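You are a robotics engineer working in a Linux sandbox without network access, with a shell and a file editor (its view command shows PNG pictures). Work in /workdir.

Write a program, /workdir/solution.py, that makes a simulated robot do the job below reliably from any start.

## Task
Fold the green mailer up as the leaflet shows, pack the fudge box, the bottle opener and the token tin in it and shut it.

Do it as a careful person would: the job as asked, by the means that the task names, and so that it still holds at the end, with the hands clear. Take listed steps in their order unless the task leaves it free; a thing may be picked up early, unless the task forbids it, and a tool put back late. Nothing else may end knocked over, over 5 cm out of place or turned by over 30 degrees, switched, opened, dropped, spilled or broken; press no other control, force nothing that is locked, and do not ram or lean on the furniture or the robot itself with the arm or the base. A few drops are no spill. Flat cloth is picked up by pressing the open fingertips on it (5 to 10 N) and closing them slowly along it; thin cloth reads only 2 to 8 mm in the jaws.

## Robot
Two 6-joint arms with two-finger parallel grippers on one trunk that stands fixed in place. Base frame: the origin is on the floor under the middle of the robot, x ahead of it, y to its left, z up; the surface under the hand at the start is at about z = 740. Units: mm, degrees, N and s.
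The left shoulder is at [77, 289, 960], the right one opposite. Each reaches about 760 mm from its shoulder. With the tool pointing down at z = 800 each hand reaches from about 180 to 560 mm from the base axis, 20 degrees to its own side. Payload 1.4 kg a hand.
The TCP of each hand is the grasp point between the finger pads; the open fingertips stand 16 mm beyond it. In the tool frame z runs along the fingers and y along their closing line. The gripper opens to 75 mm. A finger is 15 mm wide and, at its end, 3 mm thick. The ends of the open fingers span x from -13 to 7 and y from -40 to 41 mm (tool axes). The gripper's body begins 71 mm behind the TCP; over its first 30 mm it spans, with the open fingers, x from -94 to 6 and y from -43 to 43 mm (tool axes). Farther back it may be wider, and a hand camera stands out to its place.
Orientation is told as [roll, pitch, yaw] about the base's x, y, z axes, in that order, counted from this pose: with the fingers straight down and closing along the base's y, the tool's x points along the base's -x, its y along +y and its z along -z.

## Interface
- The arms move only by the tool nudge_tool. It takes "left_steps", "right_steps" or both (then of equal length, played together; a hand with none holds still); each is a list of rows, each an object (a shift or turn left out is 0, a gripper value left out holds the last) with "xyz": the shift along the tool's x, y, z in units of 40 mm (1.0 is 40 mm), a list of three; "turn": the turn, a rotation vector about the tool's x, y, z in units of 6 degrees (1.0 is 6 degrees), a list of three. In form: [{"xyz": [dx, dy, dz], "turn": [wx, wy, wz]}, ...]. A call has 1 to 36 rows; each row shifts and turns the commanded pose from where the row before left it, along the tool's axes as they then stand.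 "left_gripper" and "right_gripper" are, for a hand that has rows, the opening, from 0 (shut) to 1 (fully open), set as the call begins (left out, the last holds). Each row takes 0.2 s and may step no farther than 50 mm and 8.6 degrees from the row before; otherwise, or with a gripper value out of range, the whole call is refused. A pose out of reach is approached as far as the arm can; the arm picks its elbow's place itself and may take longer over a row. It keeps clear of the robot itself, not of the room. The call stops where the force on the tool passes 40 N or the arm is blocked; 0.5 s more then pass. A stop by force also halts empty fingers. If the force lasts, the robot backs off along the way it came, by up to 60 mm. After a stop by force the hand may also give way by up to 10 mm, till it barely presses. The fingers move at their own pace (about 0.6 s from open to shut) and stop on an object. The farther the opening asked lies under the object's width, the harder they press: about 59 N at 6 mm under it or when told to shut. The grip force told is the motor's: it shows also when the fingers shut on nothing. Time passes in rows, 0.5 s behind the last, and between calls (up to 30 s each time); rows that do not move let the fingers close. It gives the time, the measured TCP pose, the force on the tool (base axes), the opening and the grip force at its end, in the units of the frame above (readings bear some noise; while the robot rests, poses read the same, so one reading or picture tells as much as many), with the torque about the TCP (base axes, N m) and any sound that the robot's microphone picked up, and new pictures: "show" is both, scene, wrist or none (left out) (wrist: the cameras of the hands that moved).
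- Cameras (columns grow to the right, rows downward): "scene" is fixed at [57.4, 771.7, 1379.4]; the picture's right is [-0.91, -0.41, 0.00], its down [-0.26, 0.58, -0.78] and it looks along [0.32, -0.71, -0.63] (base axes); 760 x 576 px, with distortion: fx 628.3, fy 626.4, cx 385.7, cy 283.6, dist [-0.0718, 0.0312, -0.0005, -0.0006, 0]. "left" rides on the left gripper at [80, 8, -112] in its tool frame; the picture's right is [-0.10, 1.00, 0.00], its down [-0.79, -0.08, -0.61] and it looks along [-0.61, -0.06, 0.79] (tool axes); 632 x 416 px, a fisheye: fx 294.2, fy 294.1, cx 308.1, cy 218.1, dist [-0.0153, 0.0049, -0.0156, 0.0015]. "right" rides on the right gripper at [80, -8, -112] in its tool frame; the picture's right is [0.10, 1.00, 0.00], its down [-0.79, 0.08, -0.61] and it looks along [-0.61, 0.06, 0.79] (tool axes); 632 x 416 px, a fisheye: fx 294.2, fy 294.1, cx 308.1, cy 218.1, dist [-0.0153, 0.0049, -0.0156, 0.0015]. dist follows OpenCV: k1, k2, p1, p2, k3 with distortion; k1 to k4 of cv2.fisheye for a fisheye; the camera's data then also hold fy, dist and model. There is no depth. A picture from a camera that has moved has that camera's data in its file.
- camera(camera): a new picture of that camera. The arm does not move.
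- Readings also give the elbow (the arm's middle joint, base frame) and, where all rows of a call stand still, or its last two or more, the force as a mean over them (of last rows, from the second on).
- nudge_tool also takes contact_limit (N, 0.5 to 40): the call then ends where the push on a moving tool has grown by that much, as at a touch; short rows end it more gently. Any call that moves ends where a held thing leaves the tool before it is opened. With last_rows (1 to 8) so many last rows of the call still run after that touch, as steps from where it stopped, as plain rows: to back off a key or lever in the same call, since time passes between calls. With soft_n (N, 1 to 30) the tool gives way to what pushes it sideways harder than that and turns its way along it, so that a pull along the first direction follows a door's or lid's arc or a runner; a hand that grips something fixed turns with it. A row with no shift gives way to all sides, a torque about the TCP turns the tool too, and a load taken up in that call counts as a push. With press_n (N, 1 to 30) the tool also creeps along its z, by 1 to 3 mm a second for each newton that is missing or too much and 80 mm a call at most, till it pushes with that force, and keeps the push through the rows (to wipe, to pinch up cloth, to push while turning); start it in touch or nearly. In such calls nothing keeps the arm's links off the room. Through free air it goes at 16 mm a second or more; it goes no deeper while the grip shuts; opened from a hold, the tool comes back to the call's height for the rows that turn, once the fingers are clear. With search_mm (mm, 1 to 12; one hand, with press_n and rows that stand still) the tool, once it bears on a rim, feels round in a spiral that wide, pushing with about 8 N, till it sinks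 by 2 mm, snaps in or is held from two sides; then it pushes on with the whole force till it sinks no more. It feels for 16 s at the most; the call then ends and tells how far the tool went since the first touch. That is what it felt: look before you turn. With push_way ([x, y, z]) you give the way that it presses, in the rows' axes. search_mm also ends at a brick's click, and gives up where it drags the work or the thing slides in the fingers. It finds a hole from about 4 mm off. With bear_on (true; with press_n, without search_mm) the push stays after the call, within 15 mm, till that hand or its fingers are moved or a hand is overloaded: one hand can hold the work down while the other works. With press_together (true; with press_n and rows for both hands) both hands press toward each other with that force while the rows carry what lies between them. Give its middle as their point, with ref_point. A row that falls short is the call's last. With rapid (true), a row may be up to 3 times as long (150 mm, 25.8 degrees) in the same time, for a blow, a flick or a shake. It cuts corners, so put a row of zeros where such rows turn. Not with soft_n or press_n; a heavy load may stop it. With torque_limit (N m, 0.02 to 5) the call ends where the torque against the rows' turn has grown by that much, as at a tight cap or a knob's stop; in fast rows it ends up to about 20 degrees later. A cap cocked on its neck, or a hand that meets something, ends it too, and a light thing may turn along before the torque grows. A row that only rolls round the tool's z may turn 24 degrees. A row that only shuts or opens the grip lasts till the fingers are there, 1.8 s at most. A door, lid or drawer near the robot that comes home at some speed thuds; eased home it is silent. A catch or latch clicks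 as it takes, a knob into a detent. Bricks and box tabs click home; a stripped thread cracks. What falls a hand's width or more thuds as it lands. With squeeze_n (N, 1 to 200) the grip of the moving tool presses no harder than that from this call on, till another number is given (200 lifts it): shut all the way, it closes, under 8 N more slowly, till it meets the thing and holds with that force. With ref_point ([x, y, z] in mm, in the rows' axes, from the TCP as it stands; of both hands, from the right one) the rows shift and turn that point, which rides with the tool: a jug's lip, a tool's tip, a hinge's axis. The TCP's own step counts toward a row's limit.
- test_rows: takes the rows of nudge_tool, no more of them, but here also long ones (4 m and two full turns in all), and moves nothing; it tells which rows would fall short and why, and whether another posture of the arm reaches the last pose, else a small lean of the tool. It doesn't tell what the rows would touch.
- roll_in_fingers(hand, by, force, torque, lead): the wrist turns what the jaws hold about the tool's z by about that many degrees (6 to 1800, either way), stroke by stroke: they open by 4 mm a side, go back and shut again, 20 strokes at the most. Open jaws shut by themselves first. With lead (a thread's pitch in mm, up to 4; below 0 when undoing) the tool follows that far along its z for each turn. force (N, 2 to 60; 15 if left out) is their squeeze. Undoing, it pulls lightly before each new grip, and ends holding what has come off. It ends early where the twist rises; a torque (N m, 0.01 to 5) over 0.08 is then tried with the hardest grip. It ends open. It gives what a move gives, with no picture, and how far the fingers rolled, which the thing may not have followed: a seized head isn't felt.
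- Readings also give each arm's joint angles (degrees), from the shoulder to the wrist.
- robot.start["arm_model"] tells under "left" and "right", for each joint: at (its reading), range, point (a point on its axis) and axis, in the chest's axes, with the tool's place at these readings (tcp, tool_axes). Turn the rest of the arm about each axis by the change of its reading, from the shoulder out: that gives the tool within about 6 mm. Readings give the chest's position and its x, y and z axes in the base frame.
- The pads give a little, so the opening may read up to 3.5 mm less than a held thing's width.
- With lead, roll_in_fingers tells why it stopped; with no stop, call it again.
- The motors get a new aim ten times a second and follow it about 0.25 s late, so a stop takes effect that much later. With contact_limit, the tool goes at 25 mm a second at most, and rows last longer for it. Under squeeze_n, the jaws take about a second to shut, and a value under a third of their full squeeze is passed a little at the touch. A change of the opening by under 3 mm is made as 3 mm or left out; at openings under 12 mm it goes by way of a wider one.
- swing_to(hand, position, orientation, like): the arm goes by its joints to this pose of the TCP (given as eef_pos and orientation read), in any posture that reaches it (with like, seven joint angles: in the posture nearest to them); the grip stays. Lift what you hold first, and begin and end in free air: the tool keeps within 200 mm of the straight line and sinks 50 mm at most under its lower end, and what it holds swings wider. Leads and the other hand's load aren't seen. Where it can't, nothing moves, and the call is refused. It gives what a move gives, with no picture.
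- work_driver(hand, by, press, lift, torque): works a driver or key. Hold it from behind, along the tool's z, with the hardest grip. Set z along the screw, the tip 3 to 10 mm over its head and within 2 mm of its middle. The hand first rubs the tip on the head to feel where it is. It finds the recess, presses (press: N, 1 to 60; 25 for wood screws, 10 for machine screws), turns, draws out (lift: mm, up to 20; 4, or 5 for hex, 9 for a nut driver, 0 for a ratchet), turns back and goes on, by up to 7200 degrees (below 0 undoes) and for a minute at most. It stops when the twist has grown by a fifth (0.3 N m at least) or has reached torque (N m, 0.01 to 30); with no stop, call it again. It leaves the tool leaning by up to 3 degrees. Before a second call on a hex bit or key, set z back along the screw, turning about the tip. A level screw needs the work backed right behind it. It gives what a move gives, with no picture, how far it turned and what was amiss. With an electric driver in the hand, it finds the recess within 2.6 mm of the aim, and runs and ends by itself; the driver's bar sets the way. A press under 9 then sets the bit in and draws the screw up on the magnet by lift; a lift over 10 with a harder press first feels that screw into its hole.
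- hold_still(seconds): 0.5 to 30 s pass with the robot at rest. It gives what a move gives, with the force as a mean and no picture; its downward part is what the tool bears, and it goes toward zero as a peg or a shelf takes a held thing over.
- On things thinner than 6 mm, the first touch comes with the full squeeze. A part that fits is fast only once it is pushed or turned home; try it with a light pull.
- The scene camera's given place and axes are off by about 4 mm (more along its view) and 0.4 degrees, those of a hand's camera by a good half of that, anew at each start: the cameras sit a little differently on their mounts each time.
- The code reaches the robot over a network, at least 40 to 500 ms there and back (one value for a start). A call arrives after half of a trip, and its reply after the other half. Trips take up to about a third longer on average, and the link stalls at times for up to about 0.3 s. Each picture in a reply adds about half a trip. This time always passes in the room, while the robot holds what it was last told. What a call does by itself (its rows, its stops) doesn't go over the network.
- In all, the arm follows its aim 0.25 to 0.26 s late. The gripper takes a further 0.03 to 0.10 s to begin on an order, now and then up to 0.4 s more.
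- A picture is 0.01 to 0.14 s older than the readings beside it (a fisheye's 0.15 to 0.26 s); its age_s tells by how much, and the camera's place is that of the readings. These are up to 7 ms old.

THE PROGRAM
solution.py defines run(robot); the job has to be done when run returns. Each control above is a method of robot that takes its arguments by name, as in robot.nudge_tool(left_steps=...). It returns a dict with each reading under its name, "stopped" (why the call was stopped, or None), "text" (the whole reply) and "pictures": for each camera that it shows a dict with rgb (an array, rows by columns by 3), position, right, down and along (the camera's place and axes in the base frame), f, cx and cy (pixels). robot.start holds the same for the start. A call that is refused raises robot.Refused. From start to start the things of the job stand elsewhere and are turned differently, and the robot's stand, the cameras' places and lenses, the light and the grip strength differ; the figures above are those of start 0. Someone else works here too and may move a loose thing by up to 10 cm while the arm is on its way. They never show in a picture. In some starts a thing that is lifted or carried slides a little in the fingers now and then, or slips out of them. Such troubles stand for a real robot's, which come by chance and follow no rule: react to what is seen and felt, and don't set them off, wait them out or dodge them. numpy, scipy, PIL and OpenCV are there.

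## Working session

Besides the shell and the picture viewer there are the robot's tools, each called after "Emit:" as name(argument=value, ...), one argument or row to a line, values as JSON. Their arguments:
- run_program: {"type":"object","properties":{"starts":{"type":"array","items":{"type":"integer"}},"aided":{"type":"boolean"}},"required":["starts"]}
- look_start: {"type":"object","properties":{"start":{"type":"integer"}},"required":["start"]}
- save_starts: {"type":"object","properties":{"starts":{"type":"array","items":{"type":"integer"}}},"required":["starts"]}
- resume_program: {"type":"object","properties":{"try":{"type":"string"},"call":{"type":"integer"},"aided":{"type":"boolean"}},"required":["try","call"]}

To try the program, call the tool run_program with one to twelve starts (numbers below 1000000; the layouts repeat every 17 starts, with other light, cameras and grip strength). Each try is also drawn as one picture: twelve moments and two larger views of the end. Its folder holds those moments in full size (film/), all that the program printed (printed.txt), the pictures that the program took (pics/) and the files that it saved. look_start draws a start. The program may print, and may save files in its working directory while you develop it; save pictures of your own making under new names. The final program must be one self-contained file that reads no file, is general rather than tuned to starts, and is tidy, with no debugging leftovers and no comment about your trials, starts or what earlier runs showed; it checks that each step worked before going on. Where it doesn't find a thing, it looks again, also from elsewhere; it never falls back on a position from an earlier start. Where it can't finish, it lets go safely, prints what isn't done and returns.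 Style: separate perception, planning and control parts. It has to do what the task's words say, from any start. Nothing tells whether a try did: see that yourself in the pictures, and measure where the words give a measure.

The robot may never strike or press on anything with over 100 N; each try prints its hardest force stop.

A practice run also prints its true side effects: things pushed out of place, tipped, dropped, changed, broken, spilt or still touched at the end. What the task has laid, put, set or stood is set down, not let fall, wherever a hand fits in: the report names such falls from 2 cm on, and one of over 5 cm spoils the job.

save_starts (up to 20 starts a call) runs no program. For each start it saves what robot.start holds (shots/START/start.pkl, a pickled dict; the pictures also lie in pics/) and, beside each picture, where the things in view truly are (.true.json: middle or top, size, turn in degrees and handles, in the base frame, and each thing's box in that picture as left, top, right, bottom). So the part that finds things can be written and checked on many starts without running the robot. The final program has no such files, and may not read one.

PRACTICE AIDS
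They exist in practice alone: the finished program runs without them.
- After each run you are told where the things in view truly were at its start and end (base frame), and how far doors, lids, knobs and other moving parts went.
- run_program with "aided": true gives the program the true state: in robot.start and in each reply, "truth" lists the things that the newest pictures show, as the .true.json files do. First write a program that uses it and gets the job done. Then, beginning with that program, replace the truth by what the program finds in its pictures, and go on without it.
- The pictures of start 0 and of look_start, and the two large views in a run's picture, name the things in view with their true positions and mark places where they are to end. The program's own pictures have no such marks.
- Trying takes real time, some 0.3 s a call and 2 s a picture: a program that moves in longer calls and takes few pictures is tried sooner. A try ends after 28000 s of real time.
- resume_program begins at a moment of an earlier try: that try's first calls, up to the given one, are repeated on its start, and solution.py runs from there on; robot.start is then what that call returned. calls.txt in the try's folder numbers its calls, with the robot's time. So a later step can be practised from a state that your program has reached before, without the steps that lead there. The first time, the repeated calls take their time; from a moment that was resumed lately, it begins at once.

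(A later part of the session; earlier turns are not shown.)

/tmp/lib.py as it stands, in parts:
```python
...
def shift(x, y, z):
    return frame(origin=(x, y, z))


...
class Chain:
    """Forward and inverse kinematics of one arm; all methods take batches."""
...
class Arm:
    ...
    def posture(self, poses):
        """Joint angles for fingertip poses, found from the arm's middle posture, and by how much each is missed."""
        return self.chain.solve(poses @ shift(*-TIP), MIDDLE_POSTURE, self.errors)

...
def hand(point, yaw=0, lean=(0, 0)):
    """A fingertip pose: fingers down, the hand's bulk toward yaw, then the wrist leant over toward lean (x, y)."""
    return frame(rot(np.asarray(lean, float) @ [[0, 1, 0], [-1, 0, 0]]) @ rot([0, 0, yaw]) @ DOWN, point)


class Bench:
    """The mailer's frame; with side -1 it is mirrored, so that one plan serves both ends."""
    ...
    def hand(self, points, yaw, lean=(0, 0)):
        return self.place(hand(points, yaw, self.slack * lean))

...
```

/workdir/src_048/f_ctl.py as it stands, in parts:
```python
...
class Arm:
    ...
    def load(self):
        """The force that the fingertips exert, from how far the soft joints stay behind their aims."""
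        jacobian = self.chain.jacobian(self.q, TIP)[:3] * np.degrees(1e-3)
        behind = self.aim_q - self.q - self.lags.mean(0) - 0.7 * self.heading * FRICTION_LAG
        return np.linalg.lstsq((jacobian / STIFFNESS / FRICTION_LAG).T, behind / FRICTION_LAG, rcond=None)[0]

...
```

```bash
cd /workdir; for r in 048_start36 048_start41 048_start46 048_start47 049_start52 049_start55 049_start60 049_start59; do echo "# $r"; ./lg2 $r "M" | sed -n '/== 01/,/== 02/p' | grep -E "^spot|slid|SEEN" | awk '/^spot/{printf "%s ",$0; n=0; next} /slid/{n++; if(n==1||n==5||n==9){match($0,/\] \[[^]]*\] lag \[[^]]*\]/); printf "L%s ", substr($0,RSTART+1,RLENGTH-1)}; next} {print $2,$3,$4,$5}' | sed 's/ 2.6\]/]/g;s/spot //g'; done | cut -c1-230
```

```text
# 048_start36
[-30 -105] [120 180] L [475.2 182.7 744.3] lag [-16.4 1.3 -1.7] L [373 137.7 744.2] lag [3.5 1.2 -1.6] L [372.8 137.9 744.2] lag [3.7 1.1 -1.6] SEEN [449.8 70.9] -135.1
[-135 -90] [180 30] L [441.8 222.9 744.3] lag [-15.2 0.6 -1.7] L [348.5 181.8 744.3] lag [-0.8 0.5 -1.7] L [348.1 181.7 744.3] lag [-0.4 0.7 -1.7] SEEN [437.2 52] -96.2
[-210 30] [120 -60] L [443.1 253.6 744.3] lag [-14.1 1.8 -1.7] L [317.7 200.5 744.7] lag [-4.4 1.8 -2.1] L [316.3 199.9 744.4] lag [-3.1 2.5 -1.8] SEEN [433.3 29.8] -58.1
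[-120 195] [60 -105] L [475.3 246.4 743.7] lag [-16.3 0.7 -1.1] L [304.6 195.8 743.8] lag [0.4 -0.8 -1.2] L [303.3 194.9 744.1] lag [1.7 0.1 -1.5] SEEN [416.4 4.1] -8.3
[-75 225] [0 -75] L [374.2 234.9 744.5] lag [-7.9 -1 -1.9] L [358.6 223.7 744.6] lag [-8.6 1.3 -2] L [356 223.9 743.8] lag [-6 1.2 -1.2] SEEN [423.5 -5.1] -2.9
# 048_start41
[30 270] [-45 -75] L [372.3 222.1 744.3] lag [6.2 -4.9 -1.7] L [459.2 273.3 744.7] lag [-4.2 -3.3 -2.1] L [459.1 273.8 744.4] lag [-4.1 -3.8 -1.8] SEEN [431.8 -2.7] 9.6
[-60 240] [0 -75] L [327.6 228.4 744.6] lag [15.5 1.6 -2] L [360.2 247 744.8] lag [4.8 -7 -2.2] L [370.9 247 745.1] lag [-5.9 -7 -2.5] SEEN [431 1.2] 4.6
# 048_start46
[-120 195] [120 -15] L [431.1 138.1 745.2] lag [-14.3 8 -2.6] L [354.8 189.9 744.7] lag [-6.7 1.3 -2.2] L [354.3 190.4 744.6] lag [-6.3 0.7 -2] SEEN [339 -38.9] -38.5
[-60 240] [30 -75] L [413.9 212.7 745.8] lag [-15.7 3.7 -3.2] L [317.8 241.2 745] lag [-10.9 -1.2 -2.4] L [316.7 241.3 745.3] lag [-9.7 -1.3 -2.7] SEEN [359.7 -4.6] -7.3
[-60 225] [0 -75] L [325.5 229.2 745.8] lag [-4.2 -3 -3.2] L [317.1 226.5 745.6] lag [-10.1 -1.5 -3] L [315.1 226.6 744.9] lag [-8.1 -1.6 -2.3] SEEN [368.5 -3.4] -3.6
# 048_start47
[-120 195] [120 -45] L [482.6 364.9 744.8] lag [-12.3 -1.4 -2.2] L [410.4 325.3 744] lag [-6.2 -0.3 -1.4] L [407.6 324.5 743.8] lag [-3.4 0.5 -1.2] SEEN [373.7 113.1] -43.1
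[-60 270] [0 -90] L [483.6 340.3 744.6] lag [-15.6 0.7 -2] L [369.3 269.4 744.2] lag [-4.3 0.6 -1.6] L [368.5 269.2 743.9] lag [-3.5 0.8 -1.3] SEEN [396.5 12.3] -10.5
[-75 225] [0 -75] L [360.6 237.8 744.3] lag [-1.7 2.9 -1.7] L [353 222.8 744.6] lag [-3 2.2 -2] L [353.1 222.8 744.5] lag [-3.1 2.2 -1.9] SEEN [416.9 -1.8] -3.2
# 049_start52
[-195 30] [105 -105] L [415.5 267.1 745.2] lag [-15.9 0.5 -2.6] L [313.3 200.7 744.8] lag [-6 0.5 -2.2] L [310.7 198.3 744.7] lag [-3.5 2.9 -2.1] SEEN [419.6 45] -53.3
[-120 195] [45 -105] L [454.9 258.8 745.1] lag [-17.9 -0.3 -2.5] L [305.3 193.9 743.4] lag [-0.3 1.1 -0.8] L [306 193.2 743.9] lag [-1 1.8 -1.3] SEEN [419.4 -0.7] -8.2
[-75 225] [0 -75] L [373 233.8 744.6] lag [-4.9 -3.2 -2] L [361.7 226.6 744.5] lag [-11.7 -1.6 -1.9] L [358.5 226.1 743.5] lag [-8.5 -1.1 -0.9] SEEN [429.8 -1.2] -3.6
# 049_start55
[45 240] [0 -75] L [340.5 174 744.6] lag [5.2 -2.3 -2] L [409.7 245.3 744.2] lag [2.3 -5.3 -1.6] L [410.7 244.8 744.5] lag [1.3 -4.8 -1.9] SEEN [368.3 -8.1] 4.2
# 049_start60
[-135 -90] [180 0] L [440.9 123.4 743.4] lag [-17 0.6 -0.8] L [348.5 97 743.3] lag [0.7 2.2 -0.7] L [348.5 97.1 743.2] lag [0.7 2.1 -0.6] SEEN [458.1 -23.1] -89.6
[-180 30] [135 -90] L [447.1 161.5 743.8] lag [-13.1 0.8 -1.2] L [336 135.5 743.5] lag [-1 1 -0.9] L [335.6 135.5 743.6] lag [-0.6 1.1 -1] SEEN [438.1 -13.6] -51.7
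[-90 210] [45 -105] L [496.9 215.3 743.7] lag [-18.6 -0.3 -1.1] L [337.8 212.6 743.6] lag [-2.8 -2.6 -1] L [336.5 212.2 743.7] lag [-1.5 -2.2 -1.1] SEEN [421.7 2.8] -7.9
[-75 225] [0 -75] L [375.3 235.3 744] lag [-6.6 -2.5 -1.4] L [358 225.2 744] lag [-8 -0.2 -1.4] L [355.7 225.4 743.5] lag [-5.7 -0.4 -0.9] SEEN [423.4 -4.1] -2.9
# 049_start59
[105 210] [0 -90] L [347.3 248.7 744.7] lag [22.2 -2.9 -2.1] L [471.6 216.8 741.6] lag [16.4 -6.9 1] L [483.4 209 742.3] lag [4.6 1 0.3] SEEN [353.1 13.5] 30.2
[90 210] [0 -90] L [355.2 240.3 744.8] lag [20.1 -3.2 -2.2] L [449.6 219.4 741.5] lag [23.4 -9.4 1.1] L [490.8 199.5 743.2] lag [-17.8 10.5 -0.6] SEEN [364.8 12.1] 25.3
[60 240] [0 -75] L [338 256.6 745.1] lag [20.7 -1.5 -2.5] L [444.4 242.7 742.4] lag [-1.4 -2.7 0.2] L [444.3 242.3 742.5] lag [-1.3 -2.3 0.1] SEEN [370.6 10.9] 21.7
[30 240] [0 -75] L [321.5 248.3 745.1] lag [22.3 -1.2 -2.5] L [406.7 243.8 745] lag [6.3 -3.8 -2.4] L [414.2 241.7 745.3] lag [-1.2 -1.8 -2.7] SEEN [379 8.9] 18.2
[15 240] [0 -75] L [324.6 245.1 745] lag [20 -1.3 -2.4] L [388.7 242.9 745.1] lag [9.3 -2.9 -2.5] L [402.1 242.2 745.3] lag [-4.1 -2.2 -2.7] SEEN [382.6 8.8] 16.5
[0 240] [0 -75] L [319.6 240.5 744.9] lag [17.4 1 -2.3] L [375.6 244.8 745] lag [7.4 -4.8 -2.4] L [387 243.5 745.2] lag [-4 -3.5 -2.6] SEEN [386.7 7.2] 14.2
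[-15 240] [0 -75] L [318.7 240.2 745] lag [12.4 -1.1 -2.4] L [361.2 243.3 745.1] lag [6.8 -3.3 -2.5] L [372.1 242.4 745.3] lag [-4.1 -2.4 -2.7] SEEN [389.8 7.9] 13
[-30 240] [0 -75] L [309.5 238.7 744.8] lag [12.3 -0.6 -2.2] L [353.6 243.6 745.5] lag [-0.6 -3.6 -2.9] L [356.2 244 745.1] lag [-3.2 -4 -2.5] SEEN [392.3 10.2] 11.8
```

View /workdir/runs/049_start59/film.png

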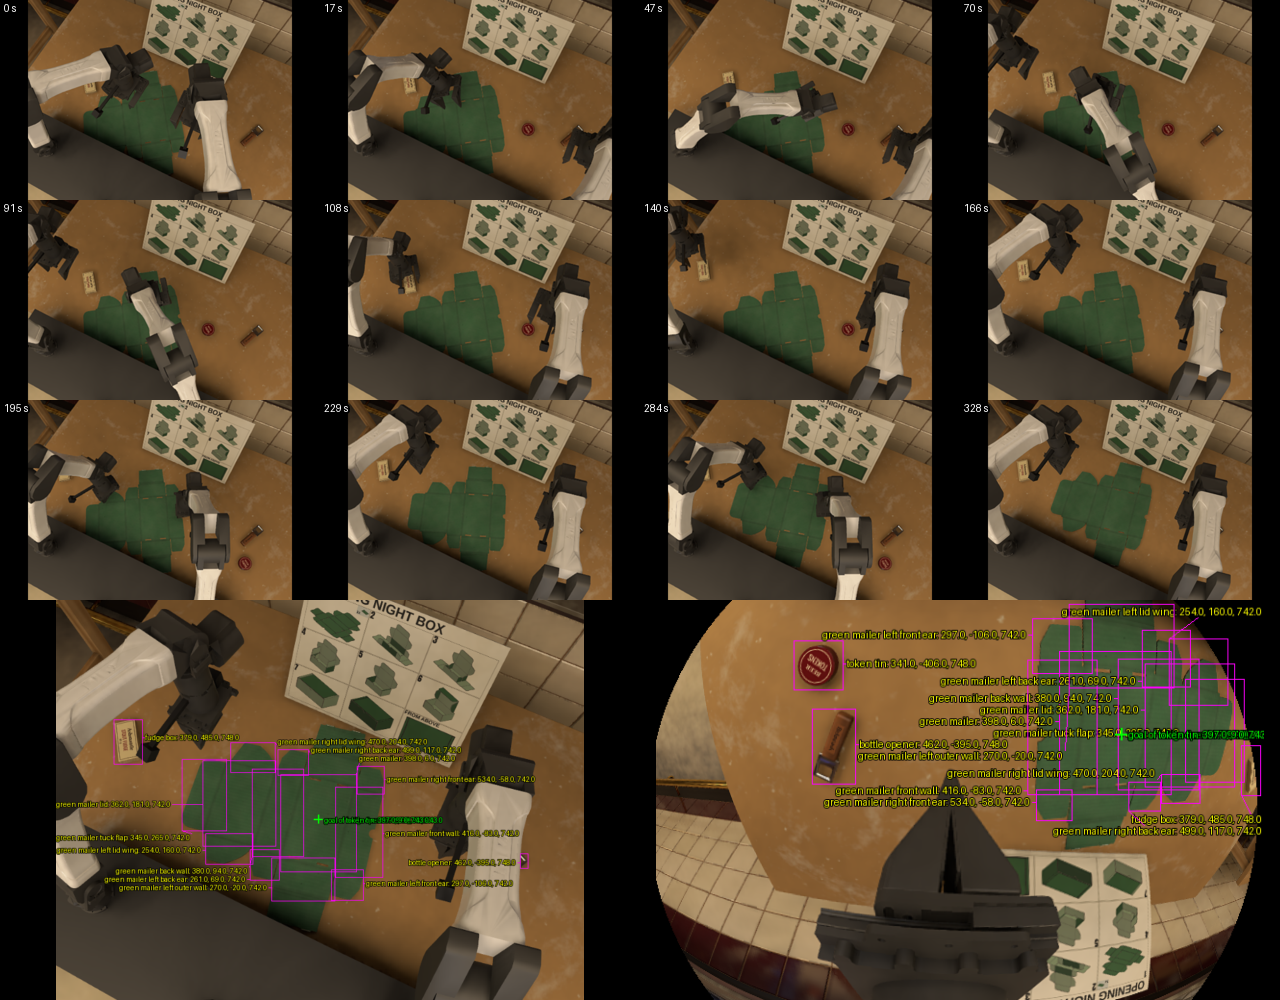

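```bash
cd /workdir; ./lg2 049_start55 "M,front,back,ear" | sed -n '/== 05/,$p' | grep -E "SEEN|ERR|TROUBLE|==|STOP|held|let go|override|fit" | cut -c1-230 | head -50
```

```text
== 05 raise the front wall 266.7
fit 0.01 [412 448]
295.4 SEEN [369.9 3.1] 6.1 front:90 Lfe:-20 Rfe:-22 cpu 0.6
   ERR [-0.8 -0.1 0.2] {'lid': [-4 -1] 'tuck': [22 17]}
== 06 turn the mailer 295.4
fit 0.01 [637 474]
312.1 SEEN [404.5 -1] -73.9 front:88 back:90 tuck:19 cpu 0.6
   ERR [-0.2 -1.1 0.2] {}
fit 0.01 [454 479]
329.8 SEEN [407.5 1.2] -90.3 front:87 cpu 0.5
   ERR [-0.2 -0.9 -0.1] {}
== 07 fold the left ears 329.8
355.2 held L back ear=137.1 R back ear=-41
357.1 let go [178.3 26.4 65.1] lag [0.2 -10.1 -3.2] w 0 F [5 27] L back ear=77.8
371.1 held L front ear=136.2 M=[418 2 741 -90 0] front=80.9
372.9 let go [177.7 -10 62.3] lag [0.8 -6.3 -0.3] w 0 F [2 26] L front ear=77.3 front=80.8
fit 0.06 [449 448]
379.3 SEEN [409.8 1.3] -90.1 front:81 back:83 Lfe:80 Lbe:80 cpu 1.4
   ERR [1.2 -1.8 0] {}
== 08 fold the right ears 379.3
405.8 held 
407.6 let go [177.8 23.2 65.9] lag [0.7 -6.9 -3.9] w 0 F [24 4] 
421.7 held M=[420 -1 741 -90 0] R front ear=138.1 front=81.0
423.7 let go [178.7 -14.7 61.6] lag [-0.2 -1.6 0.4] w 0 F [25 4] R front ear=78.4 front=80.5
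fit 0.1 [438 405]
429.9 SEEN [412.1 2.1] -90 front:84 back:84 Rfe:80 Rbe:-41 cpu 1.2
   ERR [0.5 0.1 0.2] {}
456.3 held R front ear=91.5
458.1 let go [177.7 19.9 63.5] lag [0.8 -3.6 -1.6] w 0 F [26 4] R front ear=78.4
fit 0.1 [441 432]
464.4 SEEN [413.7 1.8] -90.1 front:84 back:84 Rfe:80 Rbe:-41 cpu 1.2
   ERR [1.1 -0.3 0.1] {}
490.6 held R front ear=91.9
492.4 let go [179.6 22 62.3] lag [-1.1 -5.7 -0.4] w 0 F [25 4] R front ear=78.4 front=80.3
fit 0.07 [442 425]
498.7 SEEN [416.5 1.7] -90.1 front:84 back:85 Rfe:80 Rbe:-39 cpu 1.2
   ERR [1.9 -0.3 0.1] {'Ro': [-3 0]}
```

```bash
cd /workdir; ./lg2 049_start60 "M,front,back,ear,outer,top,inner" | sed -n '/== 04/,$p' | grep -vE "steer|drive|^fit|pushed" | cut -c1-250 | head -150
```

```text
== 04 raise the back wall 314.8
324.8 under [-0.3 280.4 5] lag [0.3 1.6 -0] w 0 F [7 24] M=[422 -5 741 -3 0]
328.6 raised [-4.6 169.6 188.1] lag [4.6 -5 0.3] w 0 F [7 23] back=45.1
331.3 slid [1.2 87.8 75.6] lag [-1.2 1.1 -9.2] w 0 F [5 25] M=[423 -4 741 -3 0] back=63.9
349.6 SEEN [420.2 -27.9] -3.5 back:88 lid:2 tuck:21 Lbe:-40 Rbe:-40 cpu 0.5
   ERR [-0.4 -0 -0.2] {}
== 05 raise the front wall 349.6
378.7 SEEN [422.2 -19.7] -5.1 front:90 Lfe:-29 Rfe:-23 cpu 0.5
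   ERR [-0.3 0.2 -0.8] {'Lfe': [-29 -25]}
== 06 turn the mailer 378.7
384.3 gripped [35.8 -56.8 41.7] lag [-0.8 -4.2 0.3] w 2.3 F [6 2] M=[421 -19 742 -6 0] back=88.3 front=87.5
395 SEEN [408.9 -3.5] -76 front:88 cpu 0.5
   ERR [-0.4 -0.5 -0.8] {'Lfe': [-29 -25]}
403.6 gripped [33.9 -61.2 40.3] lag [1.1 0.2 1.7] w 2.5 F [4 3] M=[406 -7 741 -76 0] R back ear=-40.8 back=87.4 front=87.3
413.3 SEEN [406.2 0.2] -90.4 front:86 cpu 0.6
   ERR [-0 0.3 -0.2] {}
== 07 fold the left ears 413.3
439.5 held L back ear=-41.2
441.3 let go [180 27.1 68.1] lag [-1.5 -10.7 -6.2] w 0 F [4 29] R front ear=-24.5
455.6 held L front ear=137.5 front=79.8
457.4 let go [178.7 -10.2 62] lag [-0.2 -6.1 -0] w 0 F [2 25] L front ear=78 front=79.4
463.7 SEEN [409.7 0.8] -90.4 front:80 back:84 Lfe:80 Lbe:-42 cpu 0.5
   ERR [1.4 -0.2 -1.1] {}
489.6 held L back ear=132.6 L front ear=94.2 M=[407 -2 741 -90 0]
491.4 let go [180 25.4 67.6] lag [-1.5 -9.1 -5.6] w 0 F [4 25] L back ear=75.2 L front ear=78
497.7 SEEN [409.5 0.9] -90.2 front:80 back:84 Lfe:80 Lbe:80 cpu 0.5
   ERR [0.2 -0.1 -0.9] {'Lbe': [80 75]}
== 08 fold the right ears 497.7
523.4 held R back ear=136
525.2 let go [179.5 24.8 64.1] lag [-1 -8.4 -2.2] w 0 F [25 4] R back ear=77.2
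539.5 held R front ear=138.7 front=81.3
541.4 let go [178.5 -9.4 63] lag [-0 -6.9 -1.1] w 0 F [25 3] R front ear=78.8 front=81.2
547.7 SEEN [412 0.8] -90.2 front:84 back:83 Rfe:80 Rbe:80 cpu 1.1
   ERR [0.7 0.8 0] {'Lbe': [80 75]}
== 09 roll the right side 547.7
557.4 ear held [94.4 25.8 36.6] lag [2.6 -1.8 -1.6] w 2.3 F [6 5] M=[409 0 742 -91 0] R back ear=89.7 R front ear=78.7
559.9 ear down [91.9 22.6 31.3] lag [3.1 -4.6 -5.3] w 2.9 F [5 13] M=[413 2 742 -92 0] R back ear=88.8 R front ear=78.9 back=90 front=81.3
563.3 ear up [91.1 25 33.2] lag [0.8 -0.4 0.5] w 2.9 F [5 6] M=[416 4 743 -92 1] R back ear=87.9 R front ear=78.4 back=88.7
566.1 ear free [197 -43.4 117.1] lag [-0 -2.6 -4.1] w 35.8 F [5 4] L front ear=77.8 M=[415 4 741 -92 0] R back ear=77.3 R front ear=78.3
573 tipped [45.4 -59.9 55.2] lag [-3.7 -1.1 -2.8] w 2.5 F [5 1] L back ear=75 L outer=5.2 M=[410 12 756 -90 7] back=87 front=87.3
574.6 under [215.4 -16.2 6.2] lag [0.6 1.2 2.8] w 0 F [5 6] L outer=5.3
[410 2.1] -90.25
577 down [38 -61.2 44.3] lag [-3 0.2 -0.3] w 29.5 F [6 5] M=[411 8 743 -90 1] R back ear=77.2 R inner=1.6 R outer=3.8 R top=1.8 front=87.2
591.3 raised [123.1 -18.4 76.6] lag [1.9 3.4 -1.6] w 0 F [22 3] L front ear=77.7 M=[411 9 741 -90 0] R back ear=84.2 R front ear=84.3 R inner=3.5 R outer=64.9 R top=4.8 back=82 front=82.3
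593.9 upright [93.9 -32.1 69.6] lag [-1.1 12.1 0.8] w 47.3 F [23 6] R back ear=104.9 R front ear=105 R inner=10.8 R outer=92.2 R top=17 back=81.8 front=81.9
596.5 rolled [73.2 -20.8 65] lag [4.9 0.8 -3.7] w 47.3 F [23 7] R back ear=97.2 R front ear=97.1 R inner=9.8 R outer=91.2 R top=74.2 back=81.7 front=81.8
598.1 down 0.2 [73.5 -20.2 60.7] lag [4 0.2 -3.9] w 47.5 F [24 7] R back ear=97.4 R front ear=97.2 R inner=18.2 R top=77.6 back=82 front=82.0
599.8 down 0.5 [73.7 -18.4 48.4] lag [3.3 -1.5 -2.4] w 47.5 F [25 7] R back ear=96.5 R front ear=96.5 R inner=41.7 R outer=91.1 R top=78.7 back=82.4 front=82.4
601.2 down 0.7 [71.1 -17.4 32.9] lag [5.9 -2.6 0] w 47.5 F [25 6] R back ear=93.2 R front ear=93.2 R inner=58.6 R outer=90 R top=79.7 back=82.7 front=82.7
602.7 near [76.2 -17.1 17.7] lag [10.3 -2.9 -2.5] w 27.7 F [24 5] R back ear=89.3 R front ear=89.3 R inner=76.2 R outer=88.8 R top=85.3 back=83.6 front=83.5
604.5 shut [84.4 -16.2 16.3] lag [10.6 -3.8 3.7] w 8.6 F [25 11] R back ear=89.6 R front ear=89.6 R inner=112.6 R outer=90 R top=67.4 back=83.7 front=83.7
606.1 tilt [84.8 -17.2 16.5] lag [10.2 -2.8 1] w 9 F [24 8] R back ear=90 R front ear=90 R inner=109.5 R outer=90.4 R top=70.6
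  TXT 607.5 heard: click click
607.5 dragged [86.8 -19.4 12.9] lag [8.2 -0.6 -4.2] w 9.2 F [24 24] R back ear=89.9 R front ear=89.9 R inner=100.6 R outer=90.3 R top=79.7
609.1 open [93.3 -20.2 15.7] lag [1.7 0.2 2.3] w 45 F [25 5] R back ear=89.5 R front ear=89.5 R inner=99.7 R outer=89.6 R top=79.5 back=87.4 front=87.6
616.3 pressed [90.6 -12.6 66.6] lag [1.4 -2.5 0.4] w 0 F [23 24] M=[412 9 741 -90 0] R back ear=90 R front ear=90 R inner=99.8 R outer=90.4 back=88 front=88.0
621.8 SEEN [415.2 14] -89.7 front:88 back:88 Rfe:89 Rbe:89 Ro:90 Rt:93 Ri:87 cpu 0.5
   ERR [1 0.9 -0.4] {'Lbe': [80 75] 'Rt': [93 80]}
== 10 roll the left side 621.8
629.5 tipped [44.4 -62 50.1] lag [-2.7 1 2.3] w 2.5 F [2 7] M=[411 4 753 -90 7] R back ear=89.5 R front ear=89.5 R inner=99.3 R outer=89.6 R top=79.9 back=88.1 front=88.2
631.1 under [218.4 -13.3 9.9] lag [-2.4 -1.7 -0.9] w 0 F [5 8] M=[411 4 754 -90 7]
[418.2 15.1] -90.13
633.5 down [34.3 -58.9 47.5] lag [0.7 -2.1 -3.5] w 29.5 F [6 7] L inner=2.5 L outer=4.3 L top=2.9 M=[414 11 745 -91 2]
648 raised [126.7 -15.4 78.3] lag [-1.7 0.4 -3.3] w 0 F [3 23] L back ear=86.8 L front ear=86.9 L inner=3.6 L outer=67.2 L top=5 M=[414 8 741 -91 0] R inner=99.4 R top=79.8 front=87.4
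650.6 upright [94.8 -28.5 71.3] lag [-2.1 8.5 -0.9] w 47 F [6 23] L back ear=90.1 L front ear=90.1 L inner=12 L outer=90.4 L top=28.7 front=87.5
653.3 rolled [75.4 -20.3 64.4] lag [2.7 0.3 -3.2] w 47.2 F [6 23] L back ear=90 L front ear=90 L inner=9.7 L top=76.3 front=87.6
654.9 down -0.3 [76.1 -20.3 58] lag [1.4 0.3 -1.1] w 47.2 F [6 24] L top=88.5
656.5 down -0.7 [72.9 -19.5 48.7] lag [4.2 -0.5 -2.7] w 47.2 F [7 24] L back ear=89.8 L front ear=89.8 L inner=12.7 L outer=90.3 L top=99.2
  TXT 657.9 the left forearm leant on something up to 6 N
657.9 down -0.3 [72.9 -15.2 34.9] lag [4.1 -4.8 -1.9] w 47.2 F [8 24] L back ear=89.9 L front ear=89.9 L inner=30.5 L top=99.5 M=[415 8 741 -91 0]
659.4 near [83.4 -16.2 23.3] lag [3.2 -3.8 -8.1] w 26.3 F [8 24] L back ear=89.8 L front ear=89.8 L inner=60.2 L top=98.9 M=[415 9 741 -91 0] front=87.7
661 shut [92.3 -15.3 23.6] lag [2.7 -4.7 -3.6] w 8.5 F [5 24] L back ear=89.6 L front ear=89.6 L inner=108.4 L outer=89.9 L top=71.7 front=87.1
663.1 tilt [91.5 -15 23.2] lag [3.6 -5 -5.6] w 9.5 F [11 24] L back ear=90 L front ear=90 L inner=104.1 L outer=90.4 L top=76.1 front=87.2
  TXT 664.5 heard: click click
664.5 dragged [93.1 -16.1 17.6] lag [1.9 -3.9 -8.9] w 9.5 F [26 23] L inner=99.7 L top=80.7 front=87.3
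STOP stopped in row 2 (left hand): the force on the tool passed its limit at 40 N (the readings are from after the stop); the commanded pose is now the measured one []
TROUBLE stopped in row 2 (left hand): the force on the tool passed its limit at 40 N (the readings are from after the stop); the commanded pose is now the measured one
676.4 SEEN [421.6 9.2] -89.4 front:90 back:89 Lfe:89 Lbe:89 Lo:90 Lt:93 Li:87 cpu 0.5
   ERR [2.5 0.1 -0.2] {'Lt': [93 81] 'Li': [87 98]}
== 11 pack the fudge box 676.4
approach fudge box 0.79 [-3.1 -2.8 0 0 0 0]
   item err fudge box [2.8 1.1 179.3] z 748 tilt 0
684.4 at item [-7.8 0.8 5.2] lag [-0.2 -0.8 0.2] w 74.9 F [1 7] L outer=89.6 M=[417 6 741 -90 0] R inner=99.6 R top=79.6 back=89 front=89.1
687.2 gripped [-7.7 0.9 5] lag [-0.3 -0.9 0.5] w 47.5 F [4 6] 
in hand 0.57 [2 -1 0 0 -0 -2]
693.7 SEEN [421.9 10.8] -89.7  cpu 0.2
   ERR [2.8 1.7 -0.4] {}
696.8 above [-37.2 -4 90.9] lag [-0.8 5 2.6] w 47.5 F [6 5] L back ear=89.5 L front ear=89.5 L inner=98.3 L top=81
704.9 in [-37.4 17 36.5] lag [-0.6 -0.5 -0.8] w 47.5 F [8 4] M=[418 6 743 -90 1] front=89.2
706.5 down [-39.3 18.9 13.6] lag [1.2 3.3 -0.4] w 47.5 F [7 5] M=[419 5 741 -89 0]
in box 0.81 [-27 20 2.6] -0.0
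   item err fudge box [0.6 -2 178.8] z 751 tilt 0
716.9 SEEN [423.2 9.2] -88.3  cpu 0.3
   ERR [2 1.1 -0] {}
== 12 pack the bottle opener 716.9
approach bottle opener 0.77 [-0.1 3.6 0 0 0 0]
   item err bottle opener [-0.8 -1 -0.7] z 748 tilt 0
727 at item [26.4 3.8 15.5] lag [-35.4 -3.8 -10] w 53.8 F [6 2] front=89.3
730.4 gripped [26.8 4.5 13.7] lag [-35.8 -4.5 -8.2] w 0 F [6 2] 
735.2 SEEN [423.3 9.5] -88.3  cpu 0.4
   ERR [2.1 1.3 -0] {}
approach bottle opener 0.75 [12.2 -17.1 0 0 0 -14]
   item err bottle opener [1.2 -1.2 0.3] z 748 tilt 0
745.5 at item [16.9 18.1 15.3] lag [-25.9 -18.1 -9.8] w 54 F [5 5] 
749.1 gripped [21.6 15.3 13.5] lag [-30.6 -15.3 -8] w 0 F [3 6] 
754 SEEN [423.5 9.5] -88.4  cpu 0.4
   ERR [2.3 1.4 -0.1] {}
approach bottle opener 0.77 [-10.5 17.8 0 0 0 22]
   item err bottle opener [-0.1 -0.3 -0.7] z 748 tilt 0
760.5 SEEN [424.1 9.3] -88.3  cpu 0.4
   ERR [2.9 1.2 0] {}
approach bottle opener 0.77 [-1.4 0 0 0 0 0]
   item err bottle opener [-1.5 -0.3 -0.7] z 748 tilt 0
770.5 at item [21.7 7.1 10.7] lag [-30.7 -7.1 -5.2] w 54 F [2 4] 
773.1 gripped [23.1 5.2 10.5] lag [-32.1 -5.2 -5] w 32.9 F [2 3] 
777.7 SEEN [423.4 9.4] -88.3  cpu 0.4
   ERR [2.2 1.3 -0.1] {}
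approach bottle opener 0.77 [-2.1 2.2 0 0 0 0]
   item err bottle opener [-0.6 -1.1 -0.7] z 748 tilt 0
787.7 at item [23 5.4 11.5] lag [-32 -5.4 -6] w 54.4 F [0 2] 
790.1 gripped [23.8 4.5 10.9] lag [-32.8 -4.5 -5.4] w 33.1 F [0 3] 
794.7 SEEN [423.7 9.8] -88.3  cpu 0.4
   ERR [2.6 1.7 -0] {}
approach bottle opener 0.76 [-2.8 1.5 0 0 0 0]
   item err bottle opener [-2.4 -1.6 -0.7] z 748 tilt 0
804.6 at item [22.3 5.8 9.3] lag [-31.3 -5.8 -3.8] w 53.6 F [0 2] 
807 gripped [22.7 5.7 9] lag [-31.7 -5.7 -3.6] w 33.1 F [0 3] 
812.1 SEEN [423.8 9.8] -88.2  cpu 0.4
   ERR [2.7 1.6 0.1] {}
approach bottle opener 0.76 [-2.1 3.6 0 0 0 0]
   item err bottle opener [-1.4 -1 -0.7] z 748 tilt 0
822.1 at item [20.8 7.6 10.1] lag [-29.8 -7.6 -4.6] w 54 F [0 3] 
824.5 gripped [23.1 5.1 9.8] lag [-32.1 -5.1 -4.3] w 33.1 F [0 3] 
829.5 SEEN [423.3 9.3] -88.3  cpu 0.4
   ERR [2.1 1.2 0] {}
approach bottle opener 0.77 [-2.8 2.9 0 0 0 0]
   item err bottle opener [-1.1 -1.1 -0.7] z 748 tilt 0
839.6 at item [22.4 8.9 10.5] lag [-31.4 -8.9 -5] w 54 F [1 3] 
842 gripped [24 7.1 10.3] lag [-33 -7.1 -4.8] w 32.9 F [1 2] 
847 SEEN [423.6 9.4] -88.3  cpu 0.3
   ERR [2.4 1.3 -0] {}
FAILED 12 pack the bottle opener it did not work to pack the bottle opener
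```

```bash
cd /workdir; awk '$2>714 && $2<736' runs/049_start60/calls.txt | cut -c1-200; ./lg2 049_start60 "M" | sed -n '/SURVEY/,/== 01/p' | cut -c1-160; python3 - <<'E'
import pickle,glob,numpy as np
np.set_printoptions(precision=2,suppress=True,linewidth=160)
for d in sorted(glob.glob('/workdir/runs/04[89]*')):
    f=sorted(glob.glob(d+'/[0-9]*.pkl'))[-1];S=pickle.load(open(f,'rb'))
    print(d[-11:],f.split('/')[-1][:12],*[f"{a['lags'][0]}{a['lags'][1]}" for a in S['arms']])
E
```

```text
427 716.9 s nudge_tool
428 717.0 s camera
429 717.2 s camera
430 720.0 s nudge_tool
431 720.1 s camera
432 721.8 s nudge_tool
433 723.0 s nudge_tool
434 724.0 s nudge_tool
435 725.1 s nudge_tool
436 727.0 s nudge_tool
437 729.6 s nudge_tool
438 730.4 s nudge_tool
439 732.6 s nudge_tool
440 735.2 s nudge_tool
441 735.4 s camera
442 735.6 s camera
SURVEY [467.8 -38.3] -126.28 gauge [2.3 -2.1 0.7] {'near': 296 'far': 772 'right': -704 'left': 664.0}
   item err fudge box [-0.2 -2.8 179.3] z 748 tilt 0
   item err bottle opener [0.5 -3.9 -3.7] z 748 tilt 0
   item err token tin [0.7 -0.6 22.3] z 748 tilt 0
== 00 clear the space 97.5
aside bottle opener [458 -432] True
approach bottle opener 0.75 [-1.8 2.4 0 0 0 4]
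   item err bottle opener [-1.3 -1.5 0.3] z 748 tilt 0
109.6 at item [-8.7 0.5 5.5] lag [-0.3 -0.5 0.9] w 54 F [5 2] M=[465 -42 741 -127 0]
112.7 gripped [-9.5 0.6 3.1] lag [0.5 -0.6 3.3] w 23.6 F [5 2] 
fit 0.01 [407 406]
122.9 SEEN [465.8 -37.8] -126.1  cpu 0.4
   ERR [-2 0.5 0.2] {}
aside token tin [386 -384] True
approach token tin 0.83 [-2 0 0 0 0 0]
   item err token tin [-1.3 -0.6 22.3] z 748 tilt 0
133.1 at item [-3.3 1 5] lag [0.3 -1 0.4] w 75.1 F [4 2] 
135.7 gripped [-3.8 1.2 4.1] lag [0.8 -1.2 1.4] w 51.8 F [3 4] 
fit 0.01 [411 384]
145.4 SEEN [466.8 -37.7] -126  cpu 0.4
   ERR [-1 0.6 0.3] {}
aside fudge box [422 492] True
approach fudge box 0.74 [1.4 0.3 0 0 0 0]
   item err fudge box [1.2 -2.5 179.3] z 748 tilt 0
156.5 at item [-7.1 -1.8 15.5] lag [-0.9 1.8 -6.3] w 75.1 F [2 3] 
159.3 gripped [-6.2 -1.7 14.8] lag [-1.9 1.7 -5.6] w 47.2 F [3 4] 
fit 0 [420 406]
172 SEEN [466.3 -38.8] -126.2  cpu 0.4
   ERR [-1.5 -0.5 0.1] {}
== 01 turn the blank 172.0
048_start36 06_turn_the_ [-0.19 -1.15 -1.02 -0.81 -0.82 -0.56][0.17 1.01 0.6  0.55 0.86 0.67] [-0.37 -1.02 -1.02 -0.93 -0.7  -0.56][0.21 0.94 0.61 0.57 0.72 0.73]
048_start41 08_fold_the_ [-0.35 -1.02 -1.3  -0.35 -0.63 -0.48][0.26 1.07 0.41 0.69 0.57 0.49] [-0.28 -0.82 -1.14 -0.72 -0.7  -0.56][0.38 1.02 0.43 0.73 0.84 0.8 ]
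048_start46 07_fold_the_ [-0.26 -0.82 -0.89 -0.89 -0.61 -0.41][0.17 1.25 0.76 0.74 0.67 0.91] [-0.19 -0.8  -1.12 -0.71 -0.61 -0.33][0.29 0.9  0.52 0.77 0.66 0.5 ]
048_start47 08_fold_the_ [-0.23 -1.17 -0.88 -0.89 -0.8  -0.53][0.27 0.94 0.73 0.47 0.64 0.66] [-0.38 -0.95 -1.01 -0.92 -0.58 -0.77][0.32 1.03 0.67 0.47 0.66 0.58]
049_start52 04_raise_the [-0.23 -1.21 -1.04 -0.93 -0.56 -0.4 ][0.22 0.94 0.91 0.56 0.57 0.69] [-0.35 -1.08 -0.76 -0.85 -0.7  -0.62][0.41 0.82 0.99 0.29 0.62 0.45]
049_start55 08_fold_the_ [-0.3  -1.14 -0.42 -0.91 -0.9  -0.8 ][0.09 0.65 0.53 0.39 0.39 0.6 ] [-0.28 -1.25 -0.73 -0.92 -0.83 -0.44][0.42 0.9  0.99 0.33 0.68 0.82]
049_start59 01_turn_the_ [-0.29 -1.1  -0.76 -0.77 -0.84 -0.72][0.2  0.93 0.69 0.58 0.76 0.54] [-0.16 -1.36 -1.31 -0.6  -0.7  -0.54][0.3  0.6  0.42 0.92 0.83 0.52]
049_start60 12_pack_the_ [-0.3  -1.37 -0.8  -0.98 -0.7  -0.58][0.23 0.86 0.64 0.39 0.64 0.58] [-0.3  -1.13 -1.11 -0.93 -0.75 -0.48][0.18 1.4  0.93 0.84 0.72 0.36]
```

```bash
cd /workdir; ./lg2 049_start55 "M,back" | sed -n '/== 07/,$p' | grep -E "steer|held|==" | awk 'NR<=18 || (NR>35 && NR<=53)' | cut -c1-170;  ./lg2 049_start60 "M,back" | sed -n '/== 07/,$p' | grep -E "steer|held|==" | awk 'NR<=18' | cut -c1-170
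```

```text
== 07 fold the left ears 329.8
342.8 steer [ 0.1 -0.   0.3] [119 82.7 12.9] lag [0.9 -0.3 2.6] w 0 F [7 26] L back ear=-6.8 M=[418 1 741 -90 0] back=88.7
342.8 steer [-0.   0.2 -0.3] [-47.7 -23.3 4.3] lag [-0.4 1.3 -2.2] w 0 F [7 26] 
344 steer [0.2 0.1 0.8] [127 65.6 11.8] lag [1 1.2 4.2] w 0 F [8 26] L back ear=9.6 back=88.9
344 steer [-0.1  0.3 -0.5] [-47.7 -23.2 4.2] lag [-0.3 1.2 -2.2] w 0 F [8 26] 
345.6 steer [0.3 0.3 1. ] [127.5 52.7 15.3] lag [0.8 1.3 1.2] w 0 F [5 26] L back ear=28.8
345.6 steer [-0.1  0.4 -0.8] [-47.9 -23.2 4.3] lag [-0.1 1.2 -2.3] w 0 F [5 26] 
347.2 steer [0.3 0.4 1. ] [123.8 40.2 16.5] lag [-0.3 1.2 0.4] w 0 F [5 25] L back ear=47.9 back=89.4
347.2 steer [-0.1  0.6 -1.1] [-47.8 -23.4 4.2] lag [-0.3 1.4 -2.2] w 0 F [5 25] 
348.4 steer [0.5 0.4 1. ] [112 31.2 17] lag [2.2 0.4 0.2] w 0 F [6 25] L back ear=73.9
348.4 steer [-0.1  0.8 -1.3] [-48 -23.3 4.2] lag [-0.1 1.3 -2.2] w 0 F [6 25] 
349.7 steer [1.  0.7 1.1] [98.3 24.2 17] lag [4 2.4 0.4] w 0 F [4 27] L back ear=98.7 back=89.3
349.7 steer [-0.2  0.9 -1.6] [-47.6 -23.3 4.2] lag [-0.4 1.3 -2.2] w 0 F [4 27] 
350.7 steer [1.2 0.  0.3] [88 32.1 23.5] lag [1.4 -5.9 -6] w 0 F [4 26] L back ear=119.8 back=84
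350.7 steer [-0.3  1.  -1.9] [-47.1 -23.1 4.1] lag [-0.9 1.1 -2] w 0 F [4 26] 
351.7 steer [ 1.3 -0.5 -0.3] [76.9 35.2 22.6] lag [0.9 -4.7 -5.2] w 0 F [6 26] L back ear=136.9 back=81.7
351.7 steer [-0.5  1.2 -2.1] [-46.7 -23.2 4] lag [-1.4 1.2 -2] w 0 F [6 26] 
355.2 held L back ear=137.1 R back ear=-41
== 08 fold the right ears 379.3
393.4 steer [-0.1  0.4  0.7] [121 79.1 9.5] lag [-1 3.2 6] w 0 F [26 8] M=[420 0 741 -90 0] R back ear=-42.8 back=83.7
393.4 steer [-0.1 -0.  -0.3] [-47.6 -21.7 4.1] lag [-0.4 -0.3 -2.1] w 0 F [26 8] 
394.6 steer [-0.1  0.7  1.1] [127.6 63.9 12.9] lag [0.4 2.9 3.1] w 0 F [25 6] R back ear=-41.5
394.6 steer [-0.2 -0.  -0.5] [-47.2 -22.2 4.1] lag [-0.8 0.2 -2.1] w 0 F [25 6] 
396.2 steer [0.1 1.  0.9] [126.7 51.4 18.3] lag [1.6 2.6 -1.9] w 0 F [25 5] 
396.2 steer [-0.3  0.  -0.7] [-46.9 -22.2 4.1] lag [-1.1 0.2 -2.1] w 0 F [25 5] 
397.8 steer [0.5 1.4 0.7] [120.3 38.7 18.6] lag [3.2 2.7 -1.7] w 0 F [25 5] 
397.8 steer [-0.3 -0.  -1. ] [-47.5 -21.8 4] lag [-0.5 -0.2 -2] w 0 F [25 5] 
399 steer [0.9 1.6 0.3] [111.2 30 20.1] lag [2.9 1.7 -2.8] w 0 F [24 5] 
399 steer [-0.5  0.1 -1.3] [-46.8 -22.6 4.2] lag [-1.2 0.6 -2.2] w 0 F [24 5] 
400.2 steer [ 1.2  1.6 -0.1] [99.2 26.1 21.1] lag [3.1 0.5 -3.6] w 0 F [25 5] 
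400.2 steer [-0.6  0.1 -1.5] [-47.1 -22.2 4.2] lag [-0.9 0.2 -2.2] w 0 F [25 5] 
401.2 steer [ 1.5  0.6 -1.3] [87.1 35 27.5] lag [2.3 -8.8 -10.1] w 0 F [27 4] 
401.2 steer [-0.7  0.1 -1.8] [-47 -22.1 4.1] lag [-1 0.1 -2.1] w 0 F [27 4] 
402.2 steer [ 1.3 -0.1 -1.7] [79.2 35.6 20.4] lag [-1.4 -5.2 -3.1] w 0 F [27 4] 
402.2 steer [-0.9  0.1 -2. ] [-46.7 -21.9 4.1] lag [-1.3 -0.1 -2.1] w 0 F [27 4] 
405.8 held 
== 07 fold the left ears 413.3
426.9 steer [-0.2  0.2  0. ] [121.7 81 15.2] lag [-1.7 1.3 0.3] w 0 F [7 26] L back ear=-44.5 M=[405 -3 741 -91 0] back=83.9
426.9 steer [-0.2 -0.1 -0.4] [-46.3 -21 5.1] lag [-1.8 -1 -3.1] w 0 F [7 26] 
428.1 steer [-0.3  0.3  0.1] [128.8 65.3 15.8] lag [-0.8 1.5 0.2] w 0 F [7 27] L back ear=-41.3
428.1 steer [-0.5 -0.2 -0.7] [-45.6 -21.3 5.1] lag [-2.4 -0.7 -3.1] w 0 F [7 27] 
429.8 steer [-0.2  0.8 -0.1] [127.6 50 17.8] lag [0.7 3.9 -1.3] w 0 F [6 27] 
429.8 steer [-0.7 -0.3 -1.1] [-46 -20.9 5.1] lag [-2 -1.1 -3] w 0 F [6 27] 
431.4 steer [ 0.1  1.3 -0.2] [121.1 37.1 18] lag [2.4 4.2 -1] w 0 F [5 26] 
431.4 steer [-1.1 -0.4 -1.5] [-45.3 -21.5 5] lag [-2.7 -0.6 -3] w 0 F [5 26] 
432.6 steer [ 0.6  1.5 -0.6] [109.6 30.4 20.6] lag [4.6 1.3 -3.4] w 0 F [4 27] 
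432.6 steer [-1.3 -0.5 -1.8] [-45.9 -21.2 5] lag [-2.1 -0.8 -3] w 0 F [4 27] 
433.8 steer [ 0.9  1.5 -1. ] [99.5 26.4 20.4] lag [2.8 0.1 -3] w 0 F [4 27] M=[405 -2 741 -91 0]
433.8 steer [-1.6 -0.6 -2.2] [-45.9 -20.9 5] lag [-2.1 -1.1 -3] w 0 F [4 27] 
434.9 steer [ 0.9  1.3 -1.2] [89.8 27.9 19.5] lag [-0.4 -1.7 -2.1] w 0 F [5 28] 
434.9 steer [-1.8 -0.8 -2.5] [-46.5 -20.8 4.3] lag [-1.6 -1.2 -2.3] w 0 F [5 28] 
435.9 steer [ 0.8  0.4 -1.9] [79 37.5 23.1] lag [-1.2 -7.1 -5.8] w 0 F [5 30] 
435.9 steer [-1.9 -0.9 -2.6] [-46.4 -21.3 3.3] lag [-1.6 -0.7 -1.3] w 0 F [5 30] 
439.5 held L back ear=-41.2
```

```bash
cd /workdir; cat > /tmp/st.py <<'E'
import sys,pickle,glob;sys.path.insert(0,'/workdir');sys.path.insert(0,'/tmp')
from lib import *
np.set_printoptions(precision=1,suppress=True,linewidth=170)
def load(run,stage):
    S=pickle.load(open(glob.glob(f'/workdir/runs/{run}*/{stage:02d}_*.pkl')[0],'rb'));A=[]
    for i in range(2):
        a=Arm.__new__(Arm);a.__dict__=S['arms'][i];c=Chain.__new__(Chain);c.__dict__=a.chain;a.chain=c;A.append(a)
    return A,S
E
cat > /tmp/w.py <<'E'
from st import *
(L,R),S=load('049_start52',4);box=S['job']['box'];print(L.chain.limits.T);print(L.errors,R.errors,sep='\n')
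b=Bench(box,-1,1.0);p=b.hand([0,307,3],180,(8,52))
for z in (70,45,15,0):
    P=shift(*p[:3,2]*z/p[2,2])@p;print(z,P[:3,3],*L.posture(P))
for d in sorted(glob.glob('/workdir/runs/04[89]*')):
    A,S=load(d.split('/')[-1],1);print(d[-7:],A[0].errors[:6],A[1].errors[:6],A[0].errors[9:12],A[1].errors[9:12])
E
cd /tmp; python3 w.py
```

```text
[[-148.  -88.    2.  -88.    2. -118.]
 [ 173.  118.  175.   88.  178.  118.]]
[ 0.2 -0.3  0.7 -1.4  0.7  2.6 -4.3  1.   0.8  0.1 -0.6 -0.2 -0.3  0.3 -0.2 -0.   0.  -0.2  0.  -0.   0.4  0.4]
[-0.   0.1  0.   1.5 -0.9 -2.2  4.3 -1.  -0.1 -0.5 -1.  -0.   0.  -0.9  0.3 -0.1 -0.1 -0.2  0.1  0.   0.2  0.3]
70 [439.7 398.5 813. ] [-30.7  71.1  44.3  86.   43.3 -48.7] 40.71842360483598
45 [442.8 365.9 788. ] [-27.   67.7  57.2  81.7  41.5 -44. ] 0.0027317497653288445
15 [446.5 326.8 758. ] [-22.4  66.3  66.9  68.4  39.7 -37.6] 0.0015244410887156653
0 [448.3 307.3 743. ] [-20.   66.4  70.6  62.   38.8 -34.1] 0.03296586678539478
start36 [ 0.   0.3  0.4  1.  -1.4  3.3] [-0.   0.8  0.2  2.3 -0.9 -0.5] [ 0.  -0.9 -0. ] [-0.4 -1.7 -0. ]
start41 [-0.2  0.8 -0.1 -1.2 -2.5  2.2] [-0.2  0.   0.6 -1.6 -1.1 -0.9] [ 0.2 -0.9  0.2] [-0.3 -1.  -0.2]
start46 [ 0.2  0.5  0.  -1.3 -0.3  1.4] [-0.1  0.   1.1  1.3 -0.6 -0.3] [ 0.3 -0.6 -0.2] [-0.2 -1.4 -0.1]
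start47 [-0.1  0.   0.1  0.5  0.2  2.7] [-0.1  0.1  0.3 -1.1 -2.5 -0.7] [ 0.1 -1.1  0.1] [-0.4 -1.2 -0.1]
start52 [ 0.2 -0.3  0.7 -1.4  0.7  2.6] [-0.   0.1  0.   1.5 -0.9 -2.2] [ 0.1 -0.6 -0.2] [-0.5 -1.  -0. ]
start55 [-0.   0.7  0.3  0.3 -0.8 -1.3] [-0.2 -0.2  0.7  2.4 -3.   0.1] [ 0.2 -1.2  0. ] [-0.3 -0.9 -0.2]
start59 [ 0.3  0.9  0.   0.3  2.4 -2.4] [ 0.2 -0.1  0.4  0.7 -0.7  0.7] [ 0.4 -1.7 -0.3] [-0.1 -0.7  0.2]
start60 [ 0.2  1.9 -1.   0.8  2.4  0.4] [-0.   0.4  0.3 -2.1 -1.2  0.4] [-0.2 -1.2 -0.2] [-0.1 -0.6 -0. ]
```

```bash
cd /workdir; grep -h "leant\|TXT" runs/04[89]*/log.txt | grep -v click | cut -c1-150; ./lg2 049_start60 "M,lid,tuck,wing" | sed -n '/== 10/,/== 11/p' | cut -c1-200; grep -n "\.push\b" src/*.py; cat runs/049_start60/printed.txt
```

```text
  TXT 657.9 the left forearm leant on something, up to 6 N
== 10 roll the left side 621.8
629.5 tipped [44.4 -62 50.1] lag [-2.7 1 2.3] w 2.5 F [2 7] M=[411 4 753 -90 7] lid=-2.4
631.1 under [218.4 -13.3 9.9] lag [-2.4 -1.7 -0.9] w 0 F [5 8] M=[411 4 754 -90 7]
[418.2 15.1] -90.13
633.5 down [34.3 -58.9 47.5] lag [0.7 -2.1 -3.5] w 29.5 F [6 7] M=[414 11 745 -91 2]
648 raised [126.7 -15.4 78.3] lag [-1.7 0.4 -3.3] w 0 F [3 23] M=[414 8 741 -91 0]
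650.6 upright [94.8 -28.5 71.3] lag [-2.1 8.5 -0.9] w 47 F [6 23] 
653.3 rolled [75.4 -20.3 64.4] lag [2.7 0.3 -3.2] w 47.2 F [6 23] 
654.9 down -0.3 [76.1 -20.3 58] lag [1.4 0.3 -1.1] w 47.2 F [6 24] 
656.5 down -0.7 [72.9 -19.5 48.7] lag [4.2 -0.5 -2.7] w 47.2 F [7 24] 
  TXT 657.9 the left forearm leant on something up to 6 N
657.9 down -0.3 [72.9 -15.2 34.9] lag [4.1 -4.8 -1.9] w 47.2 F [8 24] M=[415 8 741 -91 0]
659.4 near [83.4 -16.2 23.3] lag [3.2 -3.8 -8.1] w 26.3 F [8 24] M=[415 9 741 -91 0]
661 shut [92.3 -15.3 23.6] lag [2.7 -4.7 -3.6] w 8.5 F [5 24] 
663.1 tilt [91.5 -15 23.2] lag [3.6 -5 -5.6] w 9.5 F [11 24] 
  TXT 664.5 heard: click click
664.5 dragged [93.1 -16.1 17.6] lag [1.9 -3.9 -8.9] w 9.5 F [26 23] 
STOP stopped in row 2 (left hand): the force on the tool passed its limit at 40 N (the readings are from after the stop); the commanded pose is now the measured one []
TROUBLE stopped in row 2 (left hand): the force on the tool passed its limit at 40 N (the readings are from after the stop); the commanded pose is now the measured one
fit 0.03 [418 385]
676.4 SEEN [421.6 9.2] -89.4 front:90 back:89 Lfe:89 Lbe:89 Lo:90 Lt:93 Li:87 cpu 0.5
   ERR [2.5 0.1 -0.2] {'Lt': [93 81] 'Li': [87 98]}
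== 11 pack the fudge box 676.4
src/f_ctl.py:25:        self.push = np.zeros(6)
src/f_ctl.py:103:            self.goal_q, self.push = row, extra
failed 12 pack the bottle opener it did not work to pack the bottle opener
```

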